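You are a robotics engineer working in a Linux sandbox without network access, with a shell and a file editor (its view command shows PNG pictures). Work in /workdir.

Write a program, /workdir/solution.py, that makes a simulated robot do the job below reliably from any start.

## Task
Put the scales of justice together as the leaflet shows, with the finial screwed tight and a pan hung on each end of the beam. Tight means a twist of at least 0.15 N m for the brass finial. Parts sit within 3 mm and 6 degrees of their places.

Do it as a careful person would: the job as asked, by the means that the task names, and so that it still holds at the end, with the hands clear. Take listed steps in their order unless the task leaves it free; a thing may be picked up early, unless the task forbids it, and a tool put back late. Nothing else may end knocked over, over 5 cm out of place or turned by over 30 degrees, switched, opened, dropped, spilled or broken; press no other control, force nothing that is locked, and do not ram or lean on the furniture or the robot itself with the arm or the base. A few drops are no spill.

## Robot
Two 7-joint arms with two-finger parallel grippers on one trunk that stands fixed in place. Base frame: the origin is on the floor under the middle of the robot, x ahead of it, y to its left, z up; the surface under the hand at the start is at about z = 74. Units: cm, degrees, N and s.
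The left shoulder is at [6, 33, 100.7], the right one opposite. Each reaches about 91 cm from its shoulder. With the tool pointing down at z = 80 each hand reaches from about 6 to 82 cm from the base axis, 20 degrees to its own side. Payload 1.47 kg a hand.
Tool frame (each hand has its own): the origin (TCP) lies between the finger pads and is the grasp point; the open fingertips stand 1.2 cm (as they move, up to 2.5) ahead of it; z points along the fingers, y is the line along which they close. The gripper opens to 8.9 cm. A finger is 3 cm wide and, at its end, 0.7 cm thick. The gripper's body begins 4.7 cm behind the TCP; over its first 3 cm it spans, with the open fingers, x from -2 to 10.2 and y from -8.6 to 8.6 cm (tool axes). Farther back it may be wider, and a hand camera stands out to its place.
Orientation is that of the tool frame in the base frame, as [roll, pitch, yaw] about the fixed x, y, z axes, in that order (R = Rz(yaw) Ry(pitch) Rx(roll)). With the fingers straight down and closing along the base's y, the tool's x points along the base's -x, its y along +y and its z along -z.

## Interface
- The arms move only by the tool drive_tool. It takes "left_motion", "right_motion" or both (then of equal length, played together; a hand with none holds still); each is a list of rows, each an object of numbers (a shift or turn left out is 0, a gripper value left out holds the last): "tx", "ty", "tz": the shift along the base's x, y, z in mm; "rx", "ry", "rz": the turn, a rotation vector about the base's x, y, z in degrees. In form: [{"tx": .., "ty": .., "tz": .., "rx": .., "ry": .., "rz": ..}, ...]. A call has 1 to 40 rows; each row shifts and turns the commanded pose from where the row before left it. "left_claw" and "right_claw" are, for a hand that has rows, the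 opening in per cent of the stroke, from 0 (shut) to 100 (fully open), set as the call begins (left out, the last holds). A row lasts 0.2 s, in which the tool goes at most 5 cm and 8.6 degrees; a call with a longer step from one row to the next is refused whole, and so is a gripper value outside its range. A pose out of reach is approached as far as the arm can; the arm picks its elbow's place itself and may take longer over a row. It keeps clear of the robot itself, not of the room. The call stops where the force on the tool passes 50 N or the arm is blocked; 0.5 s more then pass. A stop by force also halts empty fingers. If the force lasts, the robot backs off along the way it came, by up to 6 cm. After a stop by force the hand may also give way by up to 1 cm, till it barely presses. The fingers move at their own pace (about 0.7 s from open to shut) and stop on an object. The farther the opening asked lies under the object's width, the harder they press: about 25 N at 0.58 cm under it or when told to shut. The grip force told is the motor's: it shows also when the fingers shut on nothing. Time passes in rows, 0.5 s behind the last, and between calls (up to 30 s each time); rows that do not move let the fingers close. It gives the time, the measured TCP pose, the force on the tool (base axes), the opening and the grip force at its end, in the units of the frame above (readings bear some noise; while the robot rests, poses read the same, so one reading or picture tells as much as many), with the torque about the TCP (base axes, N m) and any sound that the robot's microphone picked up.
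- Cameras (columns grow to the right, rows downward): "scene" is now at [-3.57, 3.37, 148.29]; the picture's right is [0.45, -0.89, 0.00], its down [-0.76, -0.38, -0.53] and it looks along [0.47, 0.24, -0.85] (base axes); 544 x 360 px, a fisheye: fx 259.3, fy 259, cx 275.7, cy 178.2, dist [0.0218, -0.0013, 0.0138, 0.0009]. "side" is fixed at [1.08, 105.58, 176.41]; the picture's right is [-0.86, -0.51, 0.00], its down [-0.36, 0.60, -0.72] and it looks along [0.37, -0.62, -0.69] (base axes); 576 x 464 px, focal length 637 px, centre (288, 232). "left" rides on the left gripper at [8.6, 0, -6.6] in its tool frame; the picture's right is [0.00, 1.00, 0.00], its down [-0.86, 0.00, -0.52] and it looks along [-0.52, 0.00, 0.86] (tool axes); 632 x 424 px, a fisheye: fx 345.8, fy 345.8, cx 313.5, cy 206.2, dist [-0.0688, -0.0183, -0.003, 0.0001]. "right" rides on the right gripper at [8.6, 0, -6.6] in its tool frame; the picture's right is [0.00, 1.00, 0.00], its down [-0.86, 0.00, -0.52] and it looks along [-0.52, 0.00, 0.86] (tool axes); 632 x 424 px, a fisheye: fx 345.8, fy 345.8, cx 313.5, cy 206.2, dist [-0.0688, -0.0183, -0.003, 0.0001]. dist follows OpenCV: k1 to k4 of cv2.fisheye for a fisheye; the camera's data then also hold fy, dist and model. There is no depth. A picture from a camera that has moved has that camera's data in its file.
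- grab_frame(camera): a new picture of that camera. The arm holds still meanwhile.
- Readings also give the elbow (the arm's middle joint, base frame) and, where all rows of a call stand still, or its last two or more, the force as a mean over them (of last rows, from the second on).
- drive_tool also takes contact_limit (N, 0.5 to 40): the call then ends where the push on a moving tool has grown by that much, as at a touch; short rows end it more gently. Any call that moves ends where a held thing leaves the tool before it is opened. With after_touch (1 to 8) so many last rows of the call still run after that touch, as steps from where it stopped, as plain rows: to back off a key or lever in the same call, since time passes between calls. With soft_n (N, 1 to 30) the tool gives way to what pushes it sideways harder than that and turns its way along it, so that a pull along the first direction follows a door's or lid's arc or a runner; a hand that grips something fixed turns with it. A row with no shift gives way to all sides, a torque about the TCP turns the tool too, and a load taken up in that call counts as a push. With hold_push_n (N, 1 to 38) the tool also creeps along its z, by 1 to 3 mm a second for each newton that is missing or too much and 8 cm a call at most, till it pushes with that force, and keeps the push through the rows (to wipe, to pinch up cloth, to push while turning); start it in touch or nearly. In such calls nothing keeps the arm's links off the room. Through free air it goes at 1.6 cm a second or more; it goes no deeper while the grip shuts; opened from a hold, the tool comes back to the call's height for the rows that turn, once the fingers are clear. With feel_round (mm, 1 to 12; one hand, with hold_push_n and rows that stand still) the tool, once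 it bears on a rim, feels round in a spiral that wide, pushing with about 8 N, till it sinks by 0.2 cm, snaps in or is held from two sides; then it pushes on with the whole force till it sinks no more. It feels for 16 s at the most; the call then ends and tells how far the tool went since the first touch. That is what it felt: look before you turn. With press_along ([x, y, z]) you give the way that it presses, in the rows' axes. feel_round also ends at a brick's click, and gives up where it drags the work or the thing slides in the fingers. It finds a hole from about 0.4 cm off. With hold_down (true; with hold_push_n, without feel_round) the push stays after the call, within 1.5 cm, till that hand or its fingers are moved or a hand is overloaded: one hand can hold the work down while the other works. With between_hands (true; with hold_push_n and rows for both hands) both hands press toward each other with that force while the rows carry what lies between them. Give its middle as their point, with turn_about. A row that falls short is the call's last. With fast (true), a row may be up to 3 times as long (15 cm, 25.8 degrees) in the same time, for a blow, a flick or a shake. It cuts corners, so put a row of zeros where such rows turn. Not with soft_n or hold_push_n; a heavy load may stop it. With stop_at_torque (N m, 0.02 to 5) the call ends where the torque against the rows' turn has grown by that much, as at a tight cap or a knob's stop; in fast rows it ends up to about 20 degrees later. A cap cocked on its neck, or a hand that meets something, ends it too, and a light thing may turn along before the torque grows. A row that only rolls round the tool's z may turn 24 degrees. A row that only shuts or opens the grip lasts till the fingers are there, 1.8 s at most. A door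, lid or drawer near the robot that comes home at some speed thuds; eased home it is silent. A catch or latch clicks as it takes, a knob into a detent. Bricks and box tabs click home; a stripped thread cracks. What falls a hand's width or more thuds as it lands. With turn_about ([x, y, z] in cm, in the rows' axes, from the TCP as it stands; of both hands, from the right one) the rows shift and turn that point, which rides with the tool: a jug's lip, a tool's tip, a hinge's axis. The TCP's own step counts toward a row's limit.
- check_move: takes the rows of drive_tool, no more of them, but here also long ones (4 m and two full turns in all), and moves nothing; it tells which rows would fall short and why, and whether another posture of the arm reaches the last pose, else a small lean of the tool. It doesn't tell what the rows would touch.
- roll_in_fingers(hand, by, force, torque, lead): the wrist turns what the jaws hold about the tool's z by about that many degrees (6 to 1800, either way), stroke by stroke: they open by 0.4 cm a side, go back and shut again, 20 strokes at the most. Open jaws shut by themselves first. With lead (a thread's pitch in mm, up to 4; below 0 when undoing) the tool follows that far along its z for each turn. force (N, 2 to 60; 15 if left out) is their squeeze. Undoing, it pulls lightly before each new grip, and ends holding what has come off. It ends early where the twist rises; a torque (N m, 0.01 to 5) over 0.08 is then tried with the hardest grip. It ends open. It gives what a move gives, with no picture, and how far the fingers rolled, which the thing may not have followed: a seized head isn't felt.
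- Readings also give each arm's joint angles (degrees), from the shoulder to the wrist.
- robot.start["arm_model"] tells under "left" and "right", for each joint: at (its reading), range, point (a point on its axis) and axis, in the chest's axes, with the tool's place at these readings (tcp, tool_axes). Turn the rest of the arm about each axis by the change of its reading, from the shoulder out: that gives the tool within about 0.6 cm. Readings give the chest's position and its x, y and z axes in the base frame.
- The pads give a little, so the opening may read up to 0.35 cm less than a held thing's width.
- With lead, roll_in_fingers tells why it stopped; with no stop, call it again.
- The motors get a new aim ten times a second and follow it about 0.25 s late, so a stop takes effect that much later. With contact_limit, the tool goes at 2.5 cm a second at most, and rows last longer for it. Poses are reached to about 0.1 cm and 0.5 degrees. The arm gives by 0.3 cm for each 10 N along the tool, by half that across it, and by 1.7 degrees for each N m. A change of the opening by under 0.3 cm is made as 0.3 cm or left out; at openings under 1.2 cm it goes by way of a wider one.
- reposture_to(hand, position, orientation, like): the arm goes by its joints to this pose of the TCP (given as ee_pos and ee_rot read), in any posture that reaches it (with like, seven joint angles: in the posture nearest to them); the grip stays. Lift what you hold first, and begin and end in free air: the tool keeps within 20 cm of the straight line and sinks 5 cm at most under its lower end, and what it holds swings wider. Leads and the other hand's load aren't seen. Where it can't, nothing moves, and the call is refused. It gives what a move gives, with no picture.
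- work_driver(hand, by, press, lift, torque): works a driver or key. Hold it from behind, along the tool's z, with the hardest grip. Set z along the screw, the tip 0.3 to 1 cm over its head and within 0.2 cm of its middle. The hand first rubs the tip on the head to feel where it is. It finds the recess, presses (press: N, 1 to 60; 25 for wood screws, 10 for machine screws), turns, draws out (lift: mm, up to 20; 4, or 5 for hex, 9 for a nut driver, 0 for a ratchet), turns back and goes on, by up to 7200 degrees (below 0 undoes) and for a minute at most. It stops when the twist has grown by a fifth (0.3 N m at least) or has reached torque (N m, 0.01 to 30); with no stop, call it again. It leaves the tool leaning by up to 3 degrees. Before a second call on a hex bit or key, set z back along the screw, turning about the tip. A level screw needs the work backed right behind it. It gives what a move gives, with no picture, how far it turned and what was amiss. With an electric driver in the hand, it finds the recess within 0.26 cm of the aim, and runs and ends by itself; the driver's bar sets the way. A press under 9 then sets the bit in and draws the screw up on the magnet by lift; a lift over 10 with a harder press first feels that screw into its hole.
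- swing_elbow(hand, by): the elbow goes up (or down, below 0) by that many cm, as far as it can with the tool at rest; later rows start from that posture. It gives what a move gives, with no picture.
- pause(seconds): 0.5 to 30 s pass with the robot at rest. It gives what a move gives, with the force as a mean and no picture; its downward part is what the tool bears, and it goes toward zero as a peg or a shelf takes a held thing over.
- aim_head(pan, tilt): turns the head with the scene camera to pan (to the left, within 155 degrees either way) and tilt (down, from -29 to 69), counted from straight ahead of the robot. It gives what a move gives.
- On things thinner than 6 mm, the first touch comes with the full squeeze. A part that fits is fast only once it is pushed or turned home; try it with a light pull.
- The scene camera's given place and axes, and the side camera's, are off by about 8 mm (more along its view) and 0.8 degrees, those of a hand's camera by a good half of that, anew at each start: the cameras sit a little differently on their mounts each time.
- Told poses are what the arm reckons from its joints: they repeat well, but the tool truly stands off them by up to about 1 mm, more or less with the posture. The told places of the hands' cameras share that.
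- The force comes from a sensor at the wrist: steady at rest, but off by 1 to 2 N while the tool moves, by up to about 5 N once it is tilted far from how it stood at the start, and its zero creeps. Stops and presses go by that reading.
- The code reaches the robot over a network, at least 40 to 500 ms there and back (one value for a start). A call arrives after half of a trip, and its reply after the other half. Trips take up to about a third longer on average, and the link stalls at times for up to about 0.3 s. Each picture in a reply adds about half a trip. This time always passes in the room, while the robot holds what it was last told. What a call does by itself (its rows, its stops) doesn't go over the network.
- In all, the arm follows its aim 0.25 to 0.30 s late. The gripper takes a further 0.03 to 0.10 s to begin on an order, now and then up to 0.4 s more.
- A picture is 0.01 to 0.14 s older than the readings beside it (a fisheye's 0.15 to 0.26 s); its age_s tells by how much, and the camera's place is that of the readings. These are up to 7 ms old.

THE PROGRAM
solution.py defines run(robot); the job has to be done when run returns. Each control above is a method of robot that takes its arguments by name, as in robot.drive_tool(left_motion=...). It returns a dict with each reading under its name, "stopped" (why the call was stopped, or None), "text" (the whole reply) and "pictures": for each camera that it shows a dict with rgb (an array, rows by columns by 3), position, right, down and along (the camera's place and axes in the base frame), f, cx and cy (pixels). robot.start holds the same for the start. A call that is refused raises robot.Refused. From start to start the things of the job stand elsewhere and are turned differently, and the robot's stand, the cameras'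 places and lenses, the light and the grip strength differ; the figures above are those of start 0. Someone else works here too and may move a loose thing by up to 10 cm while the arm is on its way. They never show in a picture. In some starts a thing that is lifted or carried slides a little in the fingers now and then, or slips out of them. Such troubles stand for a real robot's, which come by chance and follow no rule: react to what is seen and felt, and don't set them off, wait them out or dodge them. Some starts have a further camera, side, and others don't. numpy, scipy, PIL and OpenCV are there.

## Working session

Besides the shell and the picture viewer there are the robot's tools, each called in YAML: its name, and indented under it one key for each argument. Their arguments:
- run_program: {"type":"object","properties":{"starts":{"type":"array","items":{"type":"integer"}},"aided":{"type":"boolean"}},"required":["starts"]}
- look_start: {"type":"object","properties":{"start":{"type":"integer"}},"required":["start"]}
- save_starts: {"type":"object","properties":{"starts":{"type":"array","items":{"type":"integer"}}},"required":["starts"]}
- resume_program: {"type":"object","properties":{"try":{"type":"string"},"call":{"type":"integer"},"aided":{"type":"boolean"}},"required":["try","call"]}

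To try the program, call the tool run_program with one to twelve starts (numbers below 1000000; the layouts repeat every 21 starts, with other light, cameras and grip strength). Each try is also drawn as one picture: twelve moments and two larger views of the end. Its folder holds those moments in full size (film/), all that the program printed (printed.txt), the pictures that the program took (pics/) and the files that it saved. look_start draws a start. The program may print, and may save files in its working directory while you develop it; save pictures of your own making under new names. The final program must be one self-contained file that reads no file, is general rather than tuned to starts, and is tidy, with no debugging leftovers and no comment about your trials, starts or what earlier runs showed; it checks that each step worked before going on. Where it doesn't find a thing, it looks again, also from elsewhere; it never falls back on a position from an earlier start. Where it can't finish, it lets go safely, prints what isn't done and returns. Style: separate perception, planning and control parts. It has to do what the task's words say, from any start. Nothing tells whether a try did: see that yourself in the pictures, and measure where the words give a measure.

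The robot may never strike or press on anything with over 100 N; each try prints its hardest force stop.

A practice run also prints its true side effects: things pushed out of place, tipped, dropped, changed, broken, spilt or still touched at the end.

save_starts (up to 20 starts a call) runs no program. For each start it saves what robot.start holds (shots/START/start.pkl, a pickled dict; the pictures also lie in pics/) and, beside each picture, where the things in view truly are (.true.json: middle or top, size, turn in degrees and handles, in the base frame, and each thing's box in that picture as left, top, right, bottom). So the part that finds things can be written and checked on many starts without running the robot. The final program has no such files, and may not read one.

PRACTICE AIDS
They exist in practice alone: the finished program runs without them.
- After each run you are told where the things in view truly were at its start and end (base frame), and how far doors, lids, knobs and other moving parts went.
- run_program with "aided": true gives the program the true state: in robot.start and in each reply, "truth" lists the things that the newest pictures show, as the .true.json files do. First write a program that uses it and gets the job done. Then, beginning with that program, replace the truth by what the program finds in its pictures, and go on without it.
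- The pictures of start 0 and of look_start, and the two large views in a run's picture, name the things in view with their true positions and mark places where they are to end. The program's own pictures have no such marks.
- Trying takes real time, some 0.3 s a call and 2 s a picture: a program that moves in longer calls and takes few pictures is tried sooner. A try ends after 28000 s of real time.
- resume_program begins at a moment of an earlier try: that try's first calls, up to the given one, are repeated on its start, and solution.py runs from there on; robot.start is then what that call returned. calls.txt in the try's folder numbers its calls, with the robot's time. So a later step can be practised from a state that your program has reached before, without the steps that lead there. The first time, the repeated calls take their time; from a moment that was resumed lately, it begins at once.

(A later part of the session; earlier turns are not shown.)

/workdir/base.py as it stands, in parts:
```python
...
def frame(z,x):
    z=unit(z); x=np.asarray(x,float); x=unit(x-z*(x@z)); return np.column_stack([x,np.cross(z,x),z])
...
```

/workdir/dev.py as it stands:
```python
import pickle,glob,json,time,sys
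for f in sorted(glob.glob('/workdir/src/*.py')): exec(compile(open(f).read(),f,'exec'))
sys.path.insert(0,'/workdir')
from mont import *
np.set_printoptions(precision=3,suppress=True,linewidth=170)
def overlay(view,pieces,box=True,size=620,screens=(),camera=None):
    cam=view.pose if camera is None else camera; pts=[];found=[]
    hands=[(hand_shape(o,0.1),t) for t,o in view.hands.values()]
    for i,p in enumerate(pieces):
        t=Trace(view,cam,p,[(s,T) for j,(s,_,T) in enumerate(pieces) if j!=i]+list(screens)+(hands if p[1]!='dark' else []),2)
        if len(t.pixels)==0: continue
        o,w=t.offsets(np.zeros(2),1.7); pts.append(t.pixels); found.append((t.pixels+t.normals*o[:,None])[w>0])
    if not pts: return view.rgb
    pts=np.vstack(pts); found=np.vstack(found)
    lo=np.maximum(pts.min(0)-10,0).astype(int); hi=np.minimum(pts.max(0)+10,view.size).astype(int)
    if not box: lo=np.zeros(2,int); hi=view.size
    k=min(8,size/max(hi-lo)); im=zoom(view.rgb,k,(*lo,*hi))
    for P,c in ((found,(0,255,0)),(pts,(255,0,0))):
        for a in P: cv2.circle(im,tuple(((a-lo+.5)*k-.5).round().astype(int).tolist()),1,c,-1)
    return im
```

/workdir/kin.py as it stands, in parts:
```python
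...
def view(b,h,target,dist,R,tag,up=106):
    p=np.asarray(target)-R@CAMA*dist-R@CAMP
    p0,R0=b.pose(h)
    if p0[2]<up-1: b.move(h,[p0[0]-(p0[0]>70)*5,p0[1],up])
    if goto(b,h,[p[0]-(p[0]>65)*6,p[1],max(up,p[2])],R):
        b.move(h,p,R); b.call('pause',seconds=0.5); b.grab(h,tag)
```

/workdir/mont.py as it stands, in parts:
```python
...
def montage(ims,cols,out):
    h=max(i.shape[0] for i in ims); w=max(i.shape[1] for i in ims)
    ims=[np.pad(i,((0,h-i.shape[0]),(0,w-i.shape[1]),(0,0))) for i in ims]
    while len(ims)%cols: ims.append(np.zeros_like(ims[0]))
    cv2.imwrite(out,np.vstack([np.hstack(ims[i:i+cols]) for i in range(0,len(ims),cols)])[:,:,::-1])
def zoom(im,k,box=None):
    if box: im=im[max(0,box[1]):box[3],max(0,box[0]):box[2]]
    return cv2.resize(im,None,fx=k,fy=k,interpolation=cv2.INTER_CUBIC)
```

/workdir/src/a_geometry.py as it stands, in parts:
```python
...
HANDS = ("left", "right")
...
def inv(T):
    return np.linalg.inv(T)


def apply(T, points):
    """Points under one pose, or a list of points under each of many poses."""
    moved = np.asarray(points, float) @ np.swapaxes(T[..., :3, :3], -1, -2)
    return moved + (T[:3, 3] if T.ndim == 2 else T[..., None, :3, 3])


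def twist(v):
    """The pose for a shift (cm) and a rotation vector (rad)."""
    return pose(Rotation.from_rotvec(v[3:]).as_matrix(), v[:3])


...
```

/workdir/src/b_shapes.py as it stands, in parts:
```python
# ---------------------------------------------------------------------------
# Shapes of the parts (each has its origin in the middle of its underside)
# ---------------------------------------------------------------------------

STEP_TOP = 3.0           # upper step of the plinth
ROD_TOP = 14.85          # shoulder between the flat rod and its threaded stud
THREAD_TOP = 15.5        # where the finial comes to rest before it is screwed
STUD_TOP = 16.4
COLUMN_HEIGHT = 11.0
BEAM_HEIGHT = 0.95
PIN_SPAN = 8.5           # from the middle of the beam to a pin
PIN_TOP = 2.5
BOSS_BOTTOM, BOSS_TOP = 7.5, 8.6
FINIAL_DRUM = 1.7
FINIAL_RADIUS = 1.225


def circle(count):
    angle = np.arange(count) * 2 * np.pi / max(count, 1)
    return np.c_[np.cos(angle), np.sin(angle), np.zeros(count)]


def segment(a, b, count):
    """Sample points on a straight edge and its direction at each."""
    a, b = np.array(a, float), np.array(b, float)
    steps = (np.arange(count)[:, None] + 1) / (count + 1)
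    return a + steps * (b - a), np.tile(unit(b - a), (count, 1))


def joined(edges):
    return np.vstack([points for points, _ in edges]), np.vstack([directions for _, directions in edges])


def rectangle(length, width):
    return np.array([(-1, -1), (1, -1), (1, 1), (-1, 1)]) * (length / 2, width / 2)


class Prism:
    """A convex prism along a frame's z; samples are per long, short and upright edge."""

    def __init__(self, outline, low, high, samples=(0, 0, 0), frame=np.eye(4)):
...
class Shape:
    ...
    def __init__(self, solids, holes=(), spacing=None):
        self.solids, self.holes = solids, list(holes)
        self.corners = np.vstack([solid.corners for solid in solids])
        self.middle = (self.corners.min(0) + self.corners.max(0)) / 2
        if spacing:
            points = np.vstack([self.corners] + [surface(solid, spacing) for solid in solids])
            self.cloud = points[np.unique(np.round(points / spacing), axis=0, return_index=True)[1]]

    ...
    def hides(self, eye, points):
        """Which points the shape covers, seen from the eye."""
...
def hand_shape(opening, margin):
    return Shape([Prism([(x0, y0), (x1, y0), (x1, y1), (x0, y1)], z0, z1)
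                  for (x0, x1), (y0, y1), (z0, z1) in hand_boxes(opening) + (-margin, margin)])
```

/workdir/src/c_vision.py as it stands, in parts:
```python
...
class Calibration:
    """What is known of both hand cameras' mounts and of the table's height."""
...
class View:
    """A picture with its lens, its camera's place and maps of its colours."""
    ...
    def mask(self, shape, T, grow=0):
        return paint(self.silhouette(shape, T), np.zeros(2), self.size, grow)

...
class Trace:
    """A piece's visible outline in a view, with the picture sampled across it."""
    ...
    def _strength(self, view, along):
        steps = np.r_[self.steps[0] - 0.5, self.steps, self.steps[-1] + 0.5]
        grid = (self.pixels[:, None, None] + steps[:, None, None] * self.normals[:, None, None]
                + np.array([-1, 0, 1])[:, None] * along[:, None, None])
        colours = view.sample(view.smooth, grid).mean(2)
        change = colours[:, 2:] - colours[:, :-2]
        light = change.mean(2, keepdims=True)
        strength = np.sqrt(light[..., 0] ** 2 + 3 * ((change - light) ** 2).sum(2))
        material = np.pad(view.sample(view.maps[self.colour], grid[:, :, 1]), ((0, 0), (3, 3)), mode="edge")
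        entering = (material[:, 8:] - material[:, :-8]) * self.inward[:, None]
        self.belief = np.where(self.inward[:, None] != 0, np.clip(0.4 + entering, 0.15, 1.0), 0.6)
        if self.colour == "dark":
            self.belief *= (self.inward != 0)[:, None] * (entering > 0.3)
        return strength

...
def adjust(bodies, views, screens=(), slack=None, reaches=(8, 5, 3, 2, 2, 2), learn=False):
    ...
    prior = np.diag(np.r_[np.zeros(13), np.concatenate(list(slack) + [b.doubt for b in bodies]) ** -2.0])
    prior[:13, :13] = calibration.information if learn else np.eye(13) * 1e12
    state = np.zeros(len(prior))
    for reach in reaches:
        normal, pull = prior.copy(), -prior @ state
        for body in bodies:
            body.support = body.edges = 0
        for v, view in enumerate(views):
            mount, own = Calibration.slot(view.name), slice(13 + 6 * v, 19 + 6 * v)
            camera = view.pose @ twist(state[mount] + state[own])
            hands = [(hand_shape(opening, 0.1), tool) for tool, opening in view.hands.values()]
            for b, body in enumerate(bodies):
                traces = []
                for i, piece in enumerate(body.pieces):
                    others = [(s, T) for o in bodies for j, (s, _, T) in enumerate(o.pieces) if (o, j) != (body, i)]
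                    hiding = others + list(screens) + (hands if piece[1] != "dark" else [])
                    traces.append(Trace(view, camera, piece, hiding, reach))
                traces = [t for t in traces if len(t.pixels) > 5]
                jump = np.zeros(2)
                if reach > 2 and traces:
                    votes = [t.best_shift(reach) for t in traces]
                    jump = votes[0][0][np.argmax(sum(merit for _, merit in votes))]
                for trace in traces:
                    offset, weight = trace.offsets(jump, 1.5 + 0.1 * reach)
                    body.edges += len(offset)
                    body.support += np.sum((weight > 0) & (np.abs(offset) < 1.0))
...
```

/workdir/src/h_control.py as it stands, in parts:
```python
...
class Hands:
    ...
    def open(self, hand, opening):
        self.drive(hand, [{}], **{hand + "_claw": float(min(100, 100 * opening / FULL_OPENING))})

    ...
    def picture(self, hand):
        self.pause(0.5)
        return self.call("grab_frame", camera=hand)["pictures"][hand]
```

run_program:
  starts: [32,33,34,35,36,37]
  aided: true

```text
start 32: the program ran to its end; ended at 54 s after 26 calls; force stops 0; side effects: none; picture: runs/016_start32/film.png
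truly, at the start (base frame, cm): marble plinth middle [64.3, 18.4, 82.2], turned 158.0 degrees; reeded column middle [43.7, 28.6, 79.5], turned 103.0 degrees; balance beam middle [63.5, -17.8, 75.2], turned -148.0 degrees; hanging pan middle [73.5, 30.8, 78.3], turned 97.0 degrees; hanging pan middle [79.2, 4.1, 78.3], turned -95.0 degrees; brass finial middle [73.1, 42.7, 75.2], turned 90.0 degrees
truly, at the end (base frame, cm): marble plinth middle [64.3, 18.4, 82.2], turned 158.0 degrees; reeded column middle [43.7, 28.6, 79.5], turned 103.0 degrees; balance beam middle [63.5, -17.8, 75.2], turned -148.0 degrees; hanging pan middle [73.5, 30.8, 78.3], turned 97.0 degrees; hanging pan middle [79.2, 4.1, 78.3], turned -95.0 degrees; brass finial middle [73.1, 42.7, 75.2], turned 90.0 degrees

start 33: the program ran to its end; ended at 54 s after 26 calls; force stops 0; side effects: none; picture: runs/016_start33/film.png
truly, at the start (base frame, cm): marble plinth middle [67.3, 26.1, 82.2], turned 8.0 degrees; reeded column middle [56.6, 9.3, 79.5], turned -103.0 degrees; balance beam middle [70.1, 12.4, 75.2], turned -7.0 degrees; hanging pan middle [70.5, 51.1, 78.3], turned 138.0 degrees; hanging pan middle [62.2, -8.1, 78.3], turned 46.0 degrees; brass finial middle [47.1, 18.1, 75.2], turned 80.0 degrees
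truly, at the end (base frame, cm): marble plinth middle [67.3, 26.1, 82.2], turned 8.0 degrees; reeded column middle [56.6, 9.3, 79.5], turned -103.0 degrees; balance beam middle [70.1, 12.4, 75.2], turned -7.0 degrees; hanging pan middle [70.5, 51.1, 78.3], turned 138.0 degrees; hanging pan middle [62.2, -8.1, 78.3], turned 46.0 degrees; brass finial middle [47.1, 18.1, 75.2], turned 80.0 degrees

start 34: the program ran to its end; ended at 55 s after 26 calls; force stops 0; side effects: none; picture: runs/016_start34/film.png
truly, at the start (base frame, cm): marble plinth middle [63.7, 10.7, 82.2], turned -162.0 degrees; reeded column middle [50.7, 13.2, 79.5], turned 100.0 degrees; balance beam middle [81.6, -3.4, 75.2], turned 96.0 degrees; hanging pan middle [75.4, 28.4, 78.3], turned 56.0 degrees; hanging pan middle [57.1, -5.9, 78.3], turned -129.0 degrees; brass finial middle [61.6, 29.1, 75.2], turned -58.0 degrees
truly, at the end (base frame, cm): marble plinth middle [63.7, 10.7, 82.2], turned -162.0 degrees; reeded column middle [50.7, 13.2, 79.5], turned 100.0 degrees; balance beam middle [81.6, -3.4, 75.2], turned 96.0 degrees; hanging pan middle [75.4, 28.4, 78.3], turned 56.0 degrees; hanging pan middle [57.1, -5.9, 78.3], turned -129.0 degrees; brass finial middle [61.6, 29.1, 75.2], turned -58.0 degrees

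start 35: the program ran to its end; ended at 53 s after 26 calls; force stops 0; side effects: none; picture: runs/016_start35/film.png
truly, at the start (base frame, cm): marble plinth middle [53.5, 11.9, 82.2], turned 136.0 degrees; reeded column middle [72.9, 25.7, 79.5], turned -65.0 degrees; balance beam middle [53.7, -18.7, 75.2], turned 141.0 degrees; hanging pan middle [75.6, 8.9, 78.3], turned 81.0 degrees; hanging pan middle [68.8, -1.0, 78.3], turned 113.0 degrees; brass finial middle [62.8, 24.1, 75.2], turned 156.0 degrees
truly, at the end (base frame, cm): marble plinth middle [53.5, 11.9, 82.2], turned 136.0 degrees; reeded column middle [72.9, 25.7, 79.5], turned -65.0 degrees; balance beam middle [53.7, -18.7, 75.2], turned 141.0 degrees; hanging pan middle [75.6, 8.9, 78.3], turned 81.0 degrees; hanging pan middle [68.8, -1.0, 78.3], turned 113.0 degrees; brass finial middle [62.8, 24.1, 75.2], turned 156.0 degrees

start 36: the program ran to its end; ended at 52 s after 26 calls; force stops 0; side effects: none; picture: runs/016_start36/film.png
truly, at the start (base frame, cm): marble plinth middle [69.3, 12.2, 82.2], turned 162.0 degrees; reeded column middle [71.0, 24.1, 79.5], turned -61.0 degrees; balance beam middle [77.9, -5.5, 75.2], turned 85.0 degrees; hanging pan middle [54.0, 25.7, 78.3], turned 164.0 degrees; hanging pan middle [57.1, -7.7, 78.3], turned 79.0 degrees; brass finial middle [58.1, 6.1, 75.2], turned -75.0 degrees
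truly, at the end (base frame, cm): marble plinth middle [69.3, 12.2, 82.2], turned 162.0 degrees; reeded column middle [71.0, 24.1, 79.5], turned -61.0 degrees; balance beam middle [77.9, -5.5, 75.2], turned 85.0 degrees; hanging pan middle [54.0, 25.7, 78.3], turned 164.0 degrees; hanging pan middle [57.1, -7.7, 78.3], turned 79.0 degrees; brass finial middle [58.1, 6.1, 75.2], turned -75.0 degrees

start 37: the program ran to its end; ended at 55 s after 26 calls; force stops 0; side effects: none; picture: runs/016_start37/film.png
truly, at the start (base frame, cm): marble plinth middle [53.8, -8.2, 82.2], turned 80.0 degrees; reeded column middle [66.1, 29.8, 79.5], turned 146.0 degrees; balance beam middle [70.7, -7.2, 75.2], turned 120.0 degrees; hanging pan middle [47.3, 20.3, 78.3], turned -180.0 degrees; hanging pan middle [52.8, -24.5, 78.3], turned 53.0 degrees; brass finial middle [67.0, 11.9, 75.2], turned 149.0 degrees
truly, at the end (base frame, cm): marble plinth middle [53.8, -8.2, 82.2], turned 80.0 degrees; reeded column middle [66.1, 29.8, 79.5], turned 146.0 degrees; balance beam middle [70.7, -7.2, 75.2], turned 120.0 degrees; hanging pan middle [47.3, 20.3, 78.3], turned -180.0 degrees; hanging pan middle [52.8, -24.5, 78.3], turned 53.0 degrees; brass finial middle [67.0, 11.9, 75.2], turned 149.0 degrees
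```

```bash
cd /workdir && cat runs/016_start32/out.txt; ls runs/016_start32 runs/016_start32/pics; cat mont.py; cat > t.py <<'E'
from dev import *
L=pickle.load(open('runs/016_start32/log.pkl','rb'))
print(L[0].keys()); print(L[0]['truth'])
montage([p['rgb'] for p in L],3,'v/a.png')
E
python3 t.py
```

```text
5.1 [-25.3 -10.6  -1.1 109.8  -0.3  80.7 -26.3]
10.1 [-25.  -10.5  -1.4 109.6  -0.4  80.9 -26.2]
12.4 None [0.07 0.41] [ -8. -12.   0. 134.  12.  24. -18.] [-15. -12.   7. 133.  14.  25. -20.]
17.7 None [0.07 0.49] [ 16.  13.  -0.  91. -15.  81. 109.] [ -1.  13.  20.  91. -19.  82. 112.]
25.2 None [0.05 0.25] [ -6.   9.   0.  97.  15.  76. -99.] [-35.  10.  32.  97.  10.  75. -95.]
30.2 None [0.05 0.14] [-27. -10.  -0. 110.  -0.  81. -27.] [-50. -11.  21. 110.   4.  81. -30.]
swing 31.2 [-50. -11.  21. 110.   4.  81. -30.] None [0.05 0.24]
35.4 None [0.06 0.37] [ 27.  -0.   2. 119. -30.  34.  51.] [ -1.  -0.  30. 119. -30.  33.  50.]
40.0 None [0.06 0.39] [ 31.  24.   1.  75. -12.  84. 104.] [ 12.  27.  29.  74. -24.  87. 111.]
47.6 None [0.01 0.1 ] [ 21.  21.   1.  81.  15.  78. -91.] [-24.  36.  66.  81. -18.  79. -71.]
53.3 None [0.05 0.41] [-25. -10.  -1. 110.  -0.  81. -26.] [-66. -13.  35. 109.   7.  82. -33.]
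swing 54.2 [-66. -13.  35. 109.   7.  82. -33.] None [0.04 0.41]
runs/016_start32:
calls.txt
film
film.png
log.pkl
out.txt
pics
printed.txt
solution.py

runs/016_start32/pics:
000_left.json
000_left.png
000_right.json
000_right.png
000_scene.json
000_scene.png
000_side.json
000_side.png
009_left.json
009_left.png
013_left.json
013_left.png
017_left.json
017_left.png
024_right.json
024_right.png
028_right.json
028_right.png
032_right.json
032_right.png
import sys,pickle,cv2,numpy as np
def montage(ims,cols,out):
    h=max(i.shape[0] for i in ims); w=max(i.shape[1] for i in ims)
    ims=[np.pad(i,((0,h-i.shape[0]),(0,w-i.shape[1]),(0,0))) for i in ims]
    while len(ims)%cols: ims.append(np.zeros_like(ims[0]))
    cv2.imwrite(out,np.vstack([np.hstack(ims[i:i+cols]) for i in range(0,len(ims),cols)])[:,:,::-1])
def zoom(im,k,box=None):
    if box: im=im[max(0,box[1]):box[3],max(0,box[0]):box[2]]
    return cv2.resize(im,None,fx=k,fy=k,interpolation=cv2.INTER_CUBIC)
dict_keys(['position', 'right', 'down', 'along', 'f', 'cx', 'cy', 'fy', 'dist', 'model', 'age_s', 'rgb', 'cam', 'hands', 'truth'])
[{'name': 'marble plinth', 'centre': [64.3, 18.4, 82.2], 'size': [13.6, 9.0, 16.4], 'yaw': 158.0, 'tilt': 0, 'foot_top_z': [74.0, 90.4]}, {'name': 'reeded column', 'centre': [43.7, 28.6, 79.5], 'size': [4.0, 4.0, 11.0], 'yaw': 103.0, 'tilt': 0, 'foot_top_z': [74.0, 85.0]}, {'name': 'balance beam', 'centre': [63.5, -17.8, 75.2], 'size': [18.3, 2.0, 2.5], 'yaw': -148.0, 'tilt': 0, 'foot_top_z': [74.0, 76.5]}, {'name': 'hanging pan', 'centre': [73.5, 30.8, 78.3], 'size': [6.8, 6.9, 8.6], 'yaw': 97.0, 'tilt': 0, 'foot_top_z': [74.0, 82.6]}, {'name': 'hanging pan', 'centre': [79.2, 4.1, 78.3], 'size': [6.8, 6.9, 8.6], 'yaw': -95.0, 'tilt': 0, 'foot_top_z': [74.0, 82.6]}, {'name': 'brass finial',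 'centre': [73.1, 42.7, 75.2], 'size': [2.5, 2.5, 3.8], 'yaw': 90.0, 'tilt': 90, 'foot_top_z': [74.0, 76.5]}]
```

View /workdir/v/a.png

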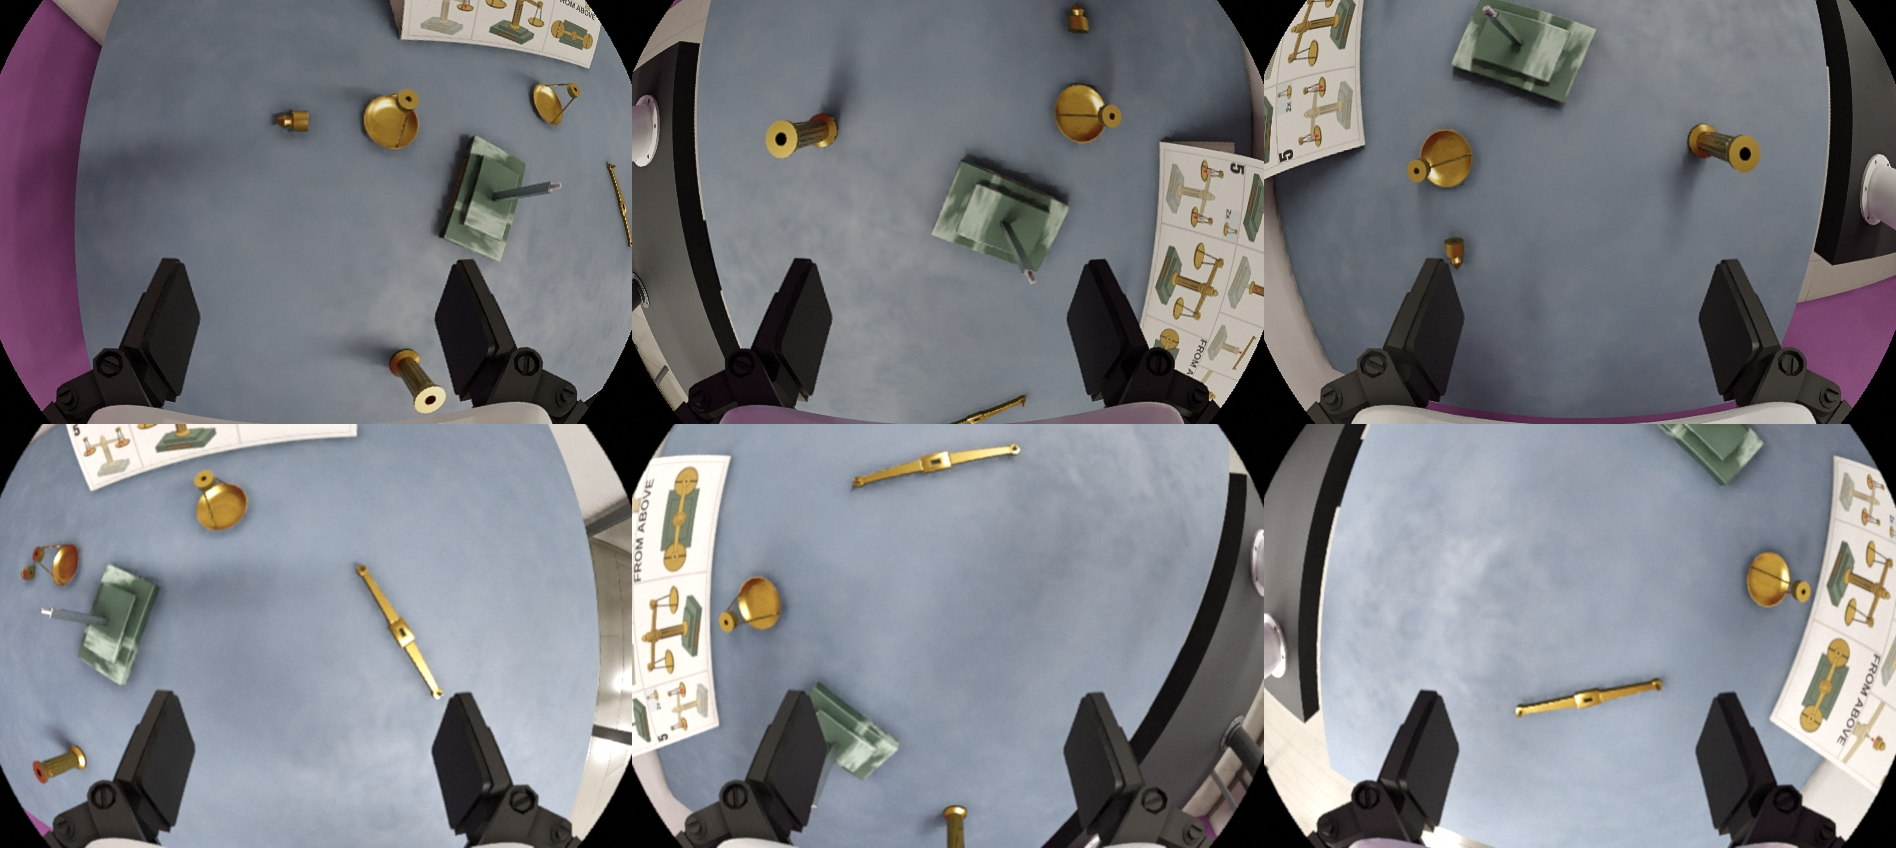

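```bash
cd /workdir && cat > t.py <<'E'
from dev import *
ims=[]
for s,i in ((33,1),(34,0),(35,4),(36,3),(37,2),(32,3)):
    L=pickle.load(open(f'runs/016_start{s}/log.pkl','rb'))
    p=L[i]; v=View(p['cam'],p,Calibration(),p['hands'])
    m=v.maps
    ims+=[v.rgb,(np.dstack([m['brass'],m['marble'],m['table']*.6])*255+m['paper'][...,None]*120).clip(0,255).astype(np.uint8)]
montage([cv2.resize(i,None,fx=.75,fy=.75,interpolation=cv2.INTER_AREA) for i in ims],4,'v/a.png')
E
python3 t.py
```

```text
(no output)
```

View /workdir/v/a.png

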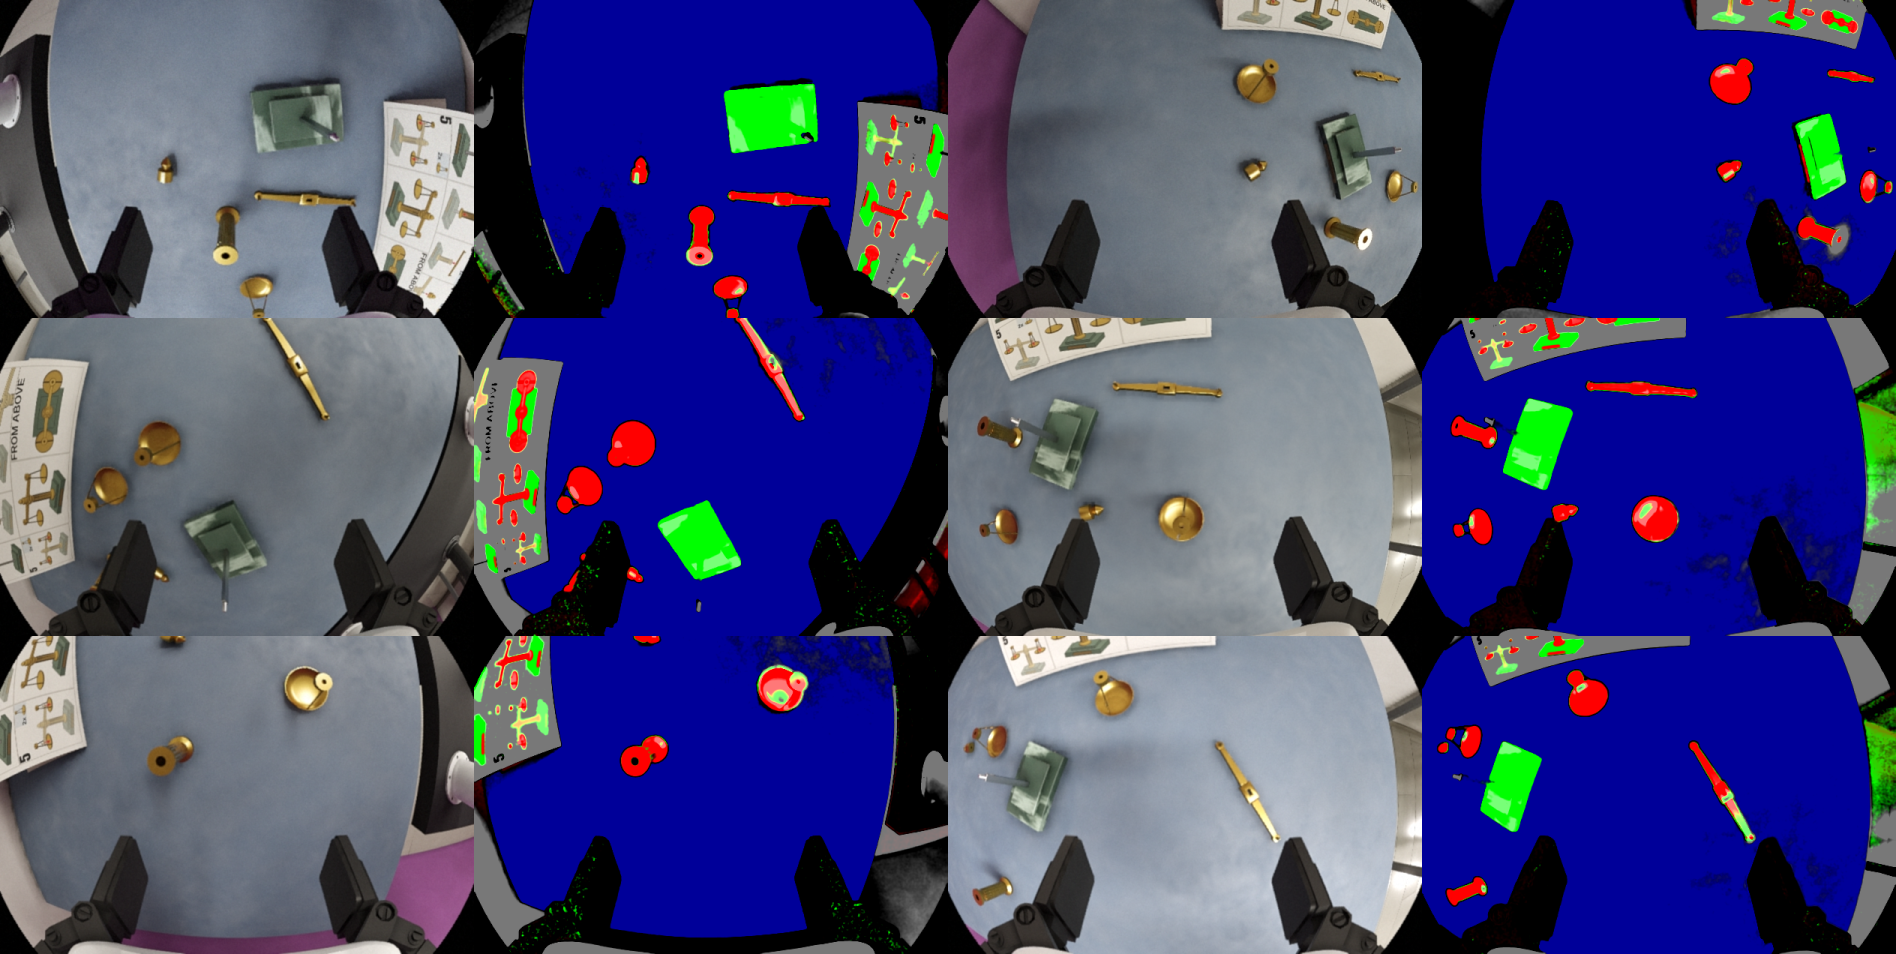

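```bash
cd /workdir && python3 - <<'E'
s=open('src/c_vision.py').read()
a=s.index('# ---------------------------------------------------------------------------\n# Perception: fitting shapes')
head='''# ---------------------------------------------------------------------------
# Perception: pictures and their cameras
# ---------------------------------------------------------------------------

NOMINAL_TABLE = 74.0
COARSE = 2               # masks and silhouettes use every second pixel


class Calibration:
    """What is known of both hand cameras' mounts and of the table's height."""

    def __init__(self):
        self.mean = np.r_[np.zeros(12), NOMINAL_TABLE]
        self.information = np.diag(np.r_[[0.6] * 3, [0.008] * 3, [0.6] * 3, [0.008] * 3, 0.12] ** -2.0)

    @staticmethod
    def slot(hand):
        return slice(6 * HANDS.index(hand), 6 * HANDS.index(hand) + 6)

    @property
    def table(self):
        return self.mean[12]


class View:
    """A hand camera's picture with its lens, its place and maps of its colours."""

    def __init__(self, hand, picture, calibration, tool, opening):
        self.hand, self.calibration, self.tool = hand, calibration, tool
        self.fingers = hand_shape(opening, 0.12), tool
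        self.rgb = np.asarray(picture["rgb"])[..., :3]
        self.size = np.array(self.rgb.shape[1::-1])
        self.focal = np.array([picture["f"], picture.get("fy", picture["f"])])
        self.centre = np.array([picture["cx"], picture["cy"]])
        self.bend = np.asarray(picture["dist"])
        u, _, vt = np.linalg.svd(np.column_stack([picture[k] for k in ("right", "down", "along")]))
        self.told = pose(u @ vt, picture["position"])
        self.smooth = cv2.GaussianBlur(self.rgb.astype(np.float32), (0, 0), 0.6)
        self.maps = self._colour_maps()
        self.grid = np.stack(np.meshgrid(*(np.arange(0, n, COARSE) for n in self.size)), -1)
        self.clear = self.shows(self.grid) & ~self.behind(*self.fingers)

    @property
    def pose(self):
        return self.told @ twist(self.calibration.mean[Calibration.slot(self.hand)])

    def _bent(self, angle):
        return angle * np.polyval(np.r_[self.bend[::-1], 1], angle * angle)

    def image(self, points):
        """Pixels of points given in the camera's frame."""
        radius = np.hypot(points[..., 0], points[..., 1]) + 1e-12
        angle = np.arctan2(radius, points[..., 2])
        bent = self._bent(np.minimum(angle, 1.35)) + np.maximum(angle - 1.35, 0)
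        return self.centre + self.focal * points[..., :2] * (bent / radius)[..., None]

    def project(self, points):
        return self.image(apply(inv(self.pose), points))

    def rays(self, pixels):
        flat = (np.asarray(pixels, float) - self.centre) / self.focal
        bent = np.linalg.norm(flat, axis=-1, keepdims=True) + 1e-12
        angles = np.linspace(0, 1.35, 200)
        angle = np.interp(bent, self._bent(angles), angles)
        return np.concatenate([flat / bent * np.sin(angle), np.cos(angle)], -1) @ self.pose[:3, :3].T

    def cast(self, pixels, height):
        """Where the rays through these pixels meet a level plane."""
        eye, ray = self.pose[:3, 3], self.rays(pixels)
        return eye + ray * ((height - eye[2]) / np.minimum(ray[..., 2], -1e-3))[..., None]

    def shows(self, pixels, margin=0):
        inside = ((pixels >= margin) & (pixels <= self.size - 1 - margin)).all(-1)
        return inside & (np.linalg.norm((pixels - self.centre) / self.focal, axis=-1) < 0.93)

    def sample(self, layer, pixels):
        grid = pixels.astype(np.float32).reshape(len(pixels), -1, 2)
        values = cv2.remap(layer, grid[..., 0], grid[..., 1], cv2.INTER_LINEAR, borderMode=cv2.BORDER_REPLICATE)
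        return values.reshape(pixels.shape[:-1] + layer.shape[2:])

    def behind(self, shape, T):
        """A coarse mask of the rays that meet a large shape."""
        eye = self.pose[:3, 3]
        far = eye + 200 * self.rays(self.grid).reshape(-1, 3)
        return shape.hides(apply(inv(T), eye), apply(inv(T), far)).reshape(self.grid.shape[:2])

    def outlines(self, shape, T):
        """The outlines of a small shape's solids, in coarse pixels."""
        pixels = (self.project(apply(T, shape.corners)) / COARSE).astype(np.float32)
        return [cv2.convexHull(part)[:, 0] for part in np.split(pixels, shape.splits)]

    def silhouette(self, shape, T):
        return paint(self.outlines(shape, T), np.zeros(2), self.clear.shape[::-1])

    def _colour_maps(self):
        """Maps from 0 to 1 for each material, judged against the table's own tint."""
        soft = cv2.GaussianBlur(self.rgb.astype(np.float32), (0, 0), 0.9)
        red, green, blue = np.moveaxis(np.log(soft + 8), -1, 0)
        yellowness, redness, light = green - blue, red - green, soft.mean(-1)
        spots = np.stack(np.meshgrid(np.arange(30, 85, 1.5), np.arange(-35, 68, 1.5), NOMINAL_TABLE), -1).reshape(-1, 3)
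        pixels = self.project(spots)
        pixels = pixels[self.shows(pixels)].astype(int)
        if len(pixels) < 50:
            pixels = np.argwhere(light[::8, ::8] >= np.median(light))[:, ::-1] * 8
        tints = np.array([layer[pixels[:, 1], pixels[:, 0]] for layer in (yellowness, redness, light)]).T
        tints = tints[tints[:, 2] >= 0.5 * np.percentile(tints[:, 2], 75)]
        warmth = tints[:, 0] + tints[:, 1]
        tint = np.median(tints[warmth < np.percentile(warmth, 15) + 0.07], axis=0)
        yellowness, redness, light = yellowness - tint[0], redness - tint[1], light / tint[2]
        warmth = yellowness + redness

        def above(layer, level, width):
            return np.clip((layer - level) / width + 0.5, 0, 1).astype(np.float32)

        lit = above(light, 0.15, 0.1)
        brass = above(warmth, 0.45, 0.3) * above(yellowness, 0.05, 0.1) * above(redness, 0.08, 0.1) * lit
        marble = above(yellowness - redness, 0.085, 0.05) * above(yellowness, 0.06, 0.05) * (1 - brass) * lit
        table = (above(-warmth, -0.12, 0.08) * above(-yellowness, -0.06, 0.05) * above(yellowness, -0.15, 0.05)
                 * above(light, 0.35, 0.1))
        paper = above(warmth, 0.1, 0.06) * above(light, 0.95, 0.2)
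        return {"brass": brass, "marble": marble, "table": table, "paper": paper}


def paint(outlines, origin, size):
    canvas = np.zeros(tuple(size[::-1]), np.uint8)
    for outline in outlines:
        cv2.fillConvexPoly(canvas, np.round((outline - origin) * 16).astype(np.int32), 1, shift=4)
    return canvas > 0


def grown(mask, radius):
    kernel = cv2.getStructuringElement(cv2.MORPH_ELLIPSE, (2 * radius + 1,) * 2)
    return cv2.dilate(mask.astype(np.uint8), kernel) > 0


'''
t=s[a:]
t=t.replace('''        if self.colour == "dark":
            self.belief *= (self.inward != 0)[:, None] * (entering > 0.3)
''','')
t=t.replace('''            hands = [(hand_shape(opening, 0.1), tool) for tool, opening in view.hands.values()]
''','')
t=t.replace('''                    hiding = others + list(screens) + (hands if piece[1] != "dark" else [])
                    traces.append(Trace(view, camera, piece, hiding, reach))
''','''                    traces.append(Trace(view, camera, piece, others + list(screens) + [view.fingers], reach))
''')
t=t.replace('Calibration.slot(view.name)','Calibration.slot(view.hand)')
open('src/c_vision.py','w').write(head+t)
s=open('src/b_shapes.py').read()
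s=s.replace('''        self.middle = (self.corners.min(0)''','''        self.splits = np.cumsum([len(solid.corners) for solid in solids])[:-1]
        self.middle = (self.corners.min(0)''')
open('src/b_shapes.py','w').write(s)
E
sed -n '/Perception: fitting shapes/,$p' src/c_vision.py | head -40; cat > t.py <<'E'
from dev import *
ims=[]
for s,i in ((33,1),(34,0),(35,4),(36,3),(37,2),(32,3)):
    L=pickle.load(open(f'runs/016_start{s}/log.pkl','rb'))
    p=L[i]; t=time.time(); v=View(p['cam'],p,Calibration(),*p['hands'][p['cam']]); print(time.time()-t)
    im=v.rgb.copy(); m=cv2.resize((~v.clear).astype(np.uint8),tuple(v.size))>0; im[m]=im[m]*.6+np.array([100,0,0])
    ims+=[im]
montage(ims,3,'v/a.png')
E
python3 t.py
```

```text
# Perception: fitting shapes to the edges in pictures
# ---------------------------------------------------------------------------

ARM_SLACK = np.r_[[0.04] * 3, [0.001] * 3]       # how far a told hand pose may be off
NO_SLACK = np.full(6, 1e-6)
EDGE_NOISE = 1.0                                 # px, allowing for neighbours that err alike


class Body:
    """Pieces that move as one, with the doubt about their pose.

    The doubt is a shift (cm) and a turn (rad) in the axes of a frame."""

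    def __init__(self, pieces, frame, doubt, grounded=False):
        self.start, self.frame, self.doubt, self.grounded = list(pieces), frame, np.asarray(doubt, float), grounded
        self.motion = np.eye(4)
        self.support = self.edges = 0
        self.spread = None

    @property
    def pieces(self):
        return [(shape, colour, self.motion @ T) for shape, colour, T in self.start]


class Trace:
    """A piece's visible outline in a view, with the picture sampled across it."""

    def __init__(self, view, camera, piece, screens, reach):
        shape, self.colour, T = piece
        eye = apply(inv(T), camera[:3, 3])
        points, tangents = shape.contour(eye)
        to_camera = inv(camera) @ T
        keep = view.shows(view.image(apply(to_camera, points)), 4) & ~shape.hides(eye, points)
        for other, place in screens:
            keep[keep] = ~other.hides(apply(inv(place), camera[:3, 3]), apply(inv(place) @ T, points[keep]))
        points, tangents = points[keep], tangents[keep]
        across = unit(np.cross(tangents, points - eye))
        behind = [shape.hides(eye, eye + 4 * (points + side * 0.07 * across - eye)) for side in (1, -1)]
        self.inward = behind[0].astype(int) - behind[1]
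        self.world, self.local = apply(T, points), apply(to_camera, points)
0.10115742683410645
0.10536813735961914
0.10037899017333984
0.10224342346191406
0.09923315048217773
0.10079312324523926
```

View /workdir/v/a.png

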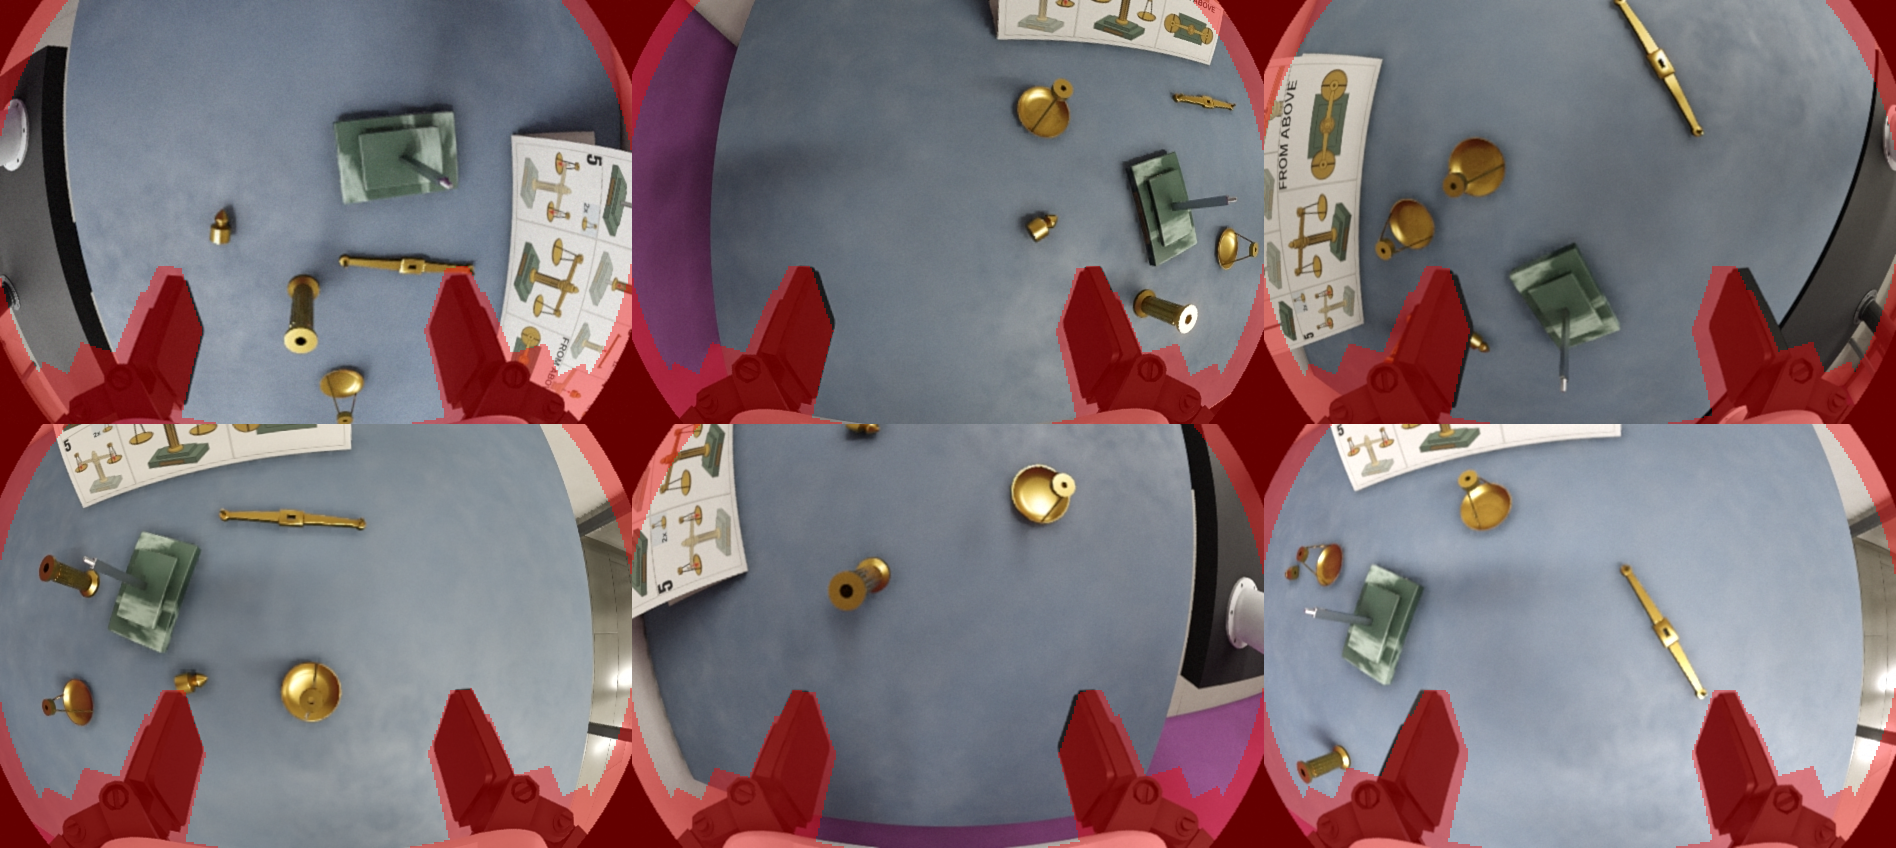

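```bash
cd /workdir && cat > t.py <<'E'
from dev import *
ims=[]
for s in range(32,38):
    L=pickle.load(open(f'runs/016_start{s}/log.pkl','rb'))
    cal=Calibration()
    G=np.stack(np.meshgrid(np.arange(130,10,-.4),np.arange(100,-70,-.4),74,indexing='ij'),-1)[:,:,0]
    acc=0;n=1e-6
    for p in L:
        v=View(p['cam'],p,cal,*p['hands'][p['cam']]); px=v.project(G)
        ok=v.sample(v.clear.astype(np.float32),px/2)*v.shows(px)
        acc=acc+v.sample(v.smooth,px)*ok[...,None]; n=n+ok
    im=(acc/n[...,None]).astype(np.uint8)
    for x in range(20,130,20): im[int((130-x)/.4),::4]=(255,0,0)
    for y in range(-60,100,20): im[::4,int((100-y)/.4)]=(255,0,0)
    ims.append(zoom(im,1.45))
montage(ims,3,'v/a.png')
E
python3 t.py
```

```text
(no output)
```

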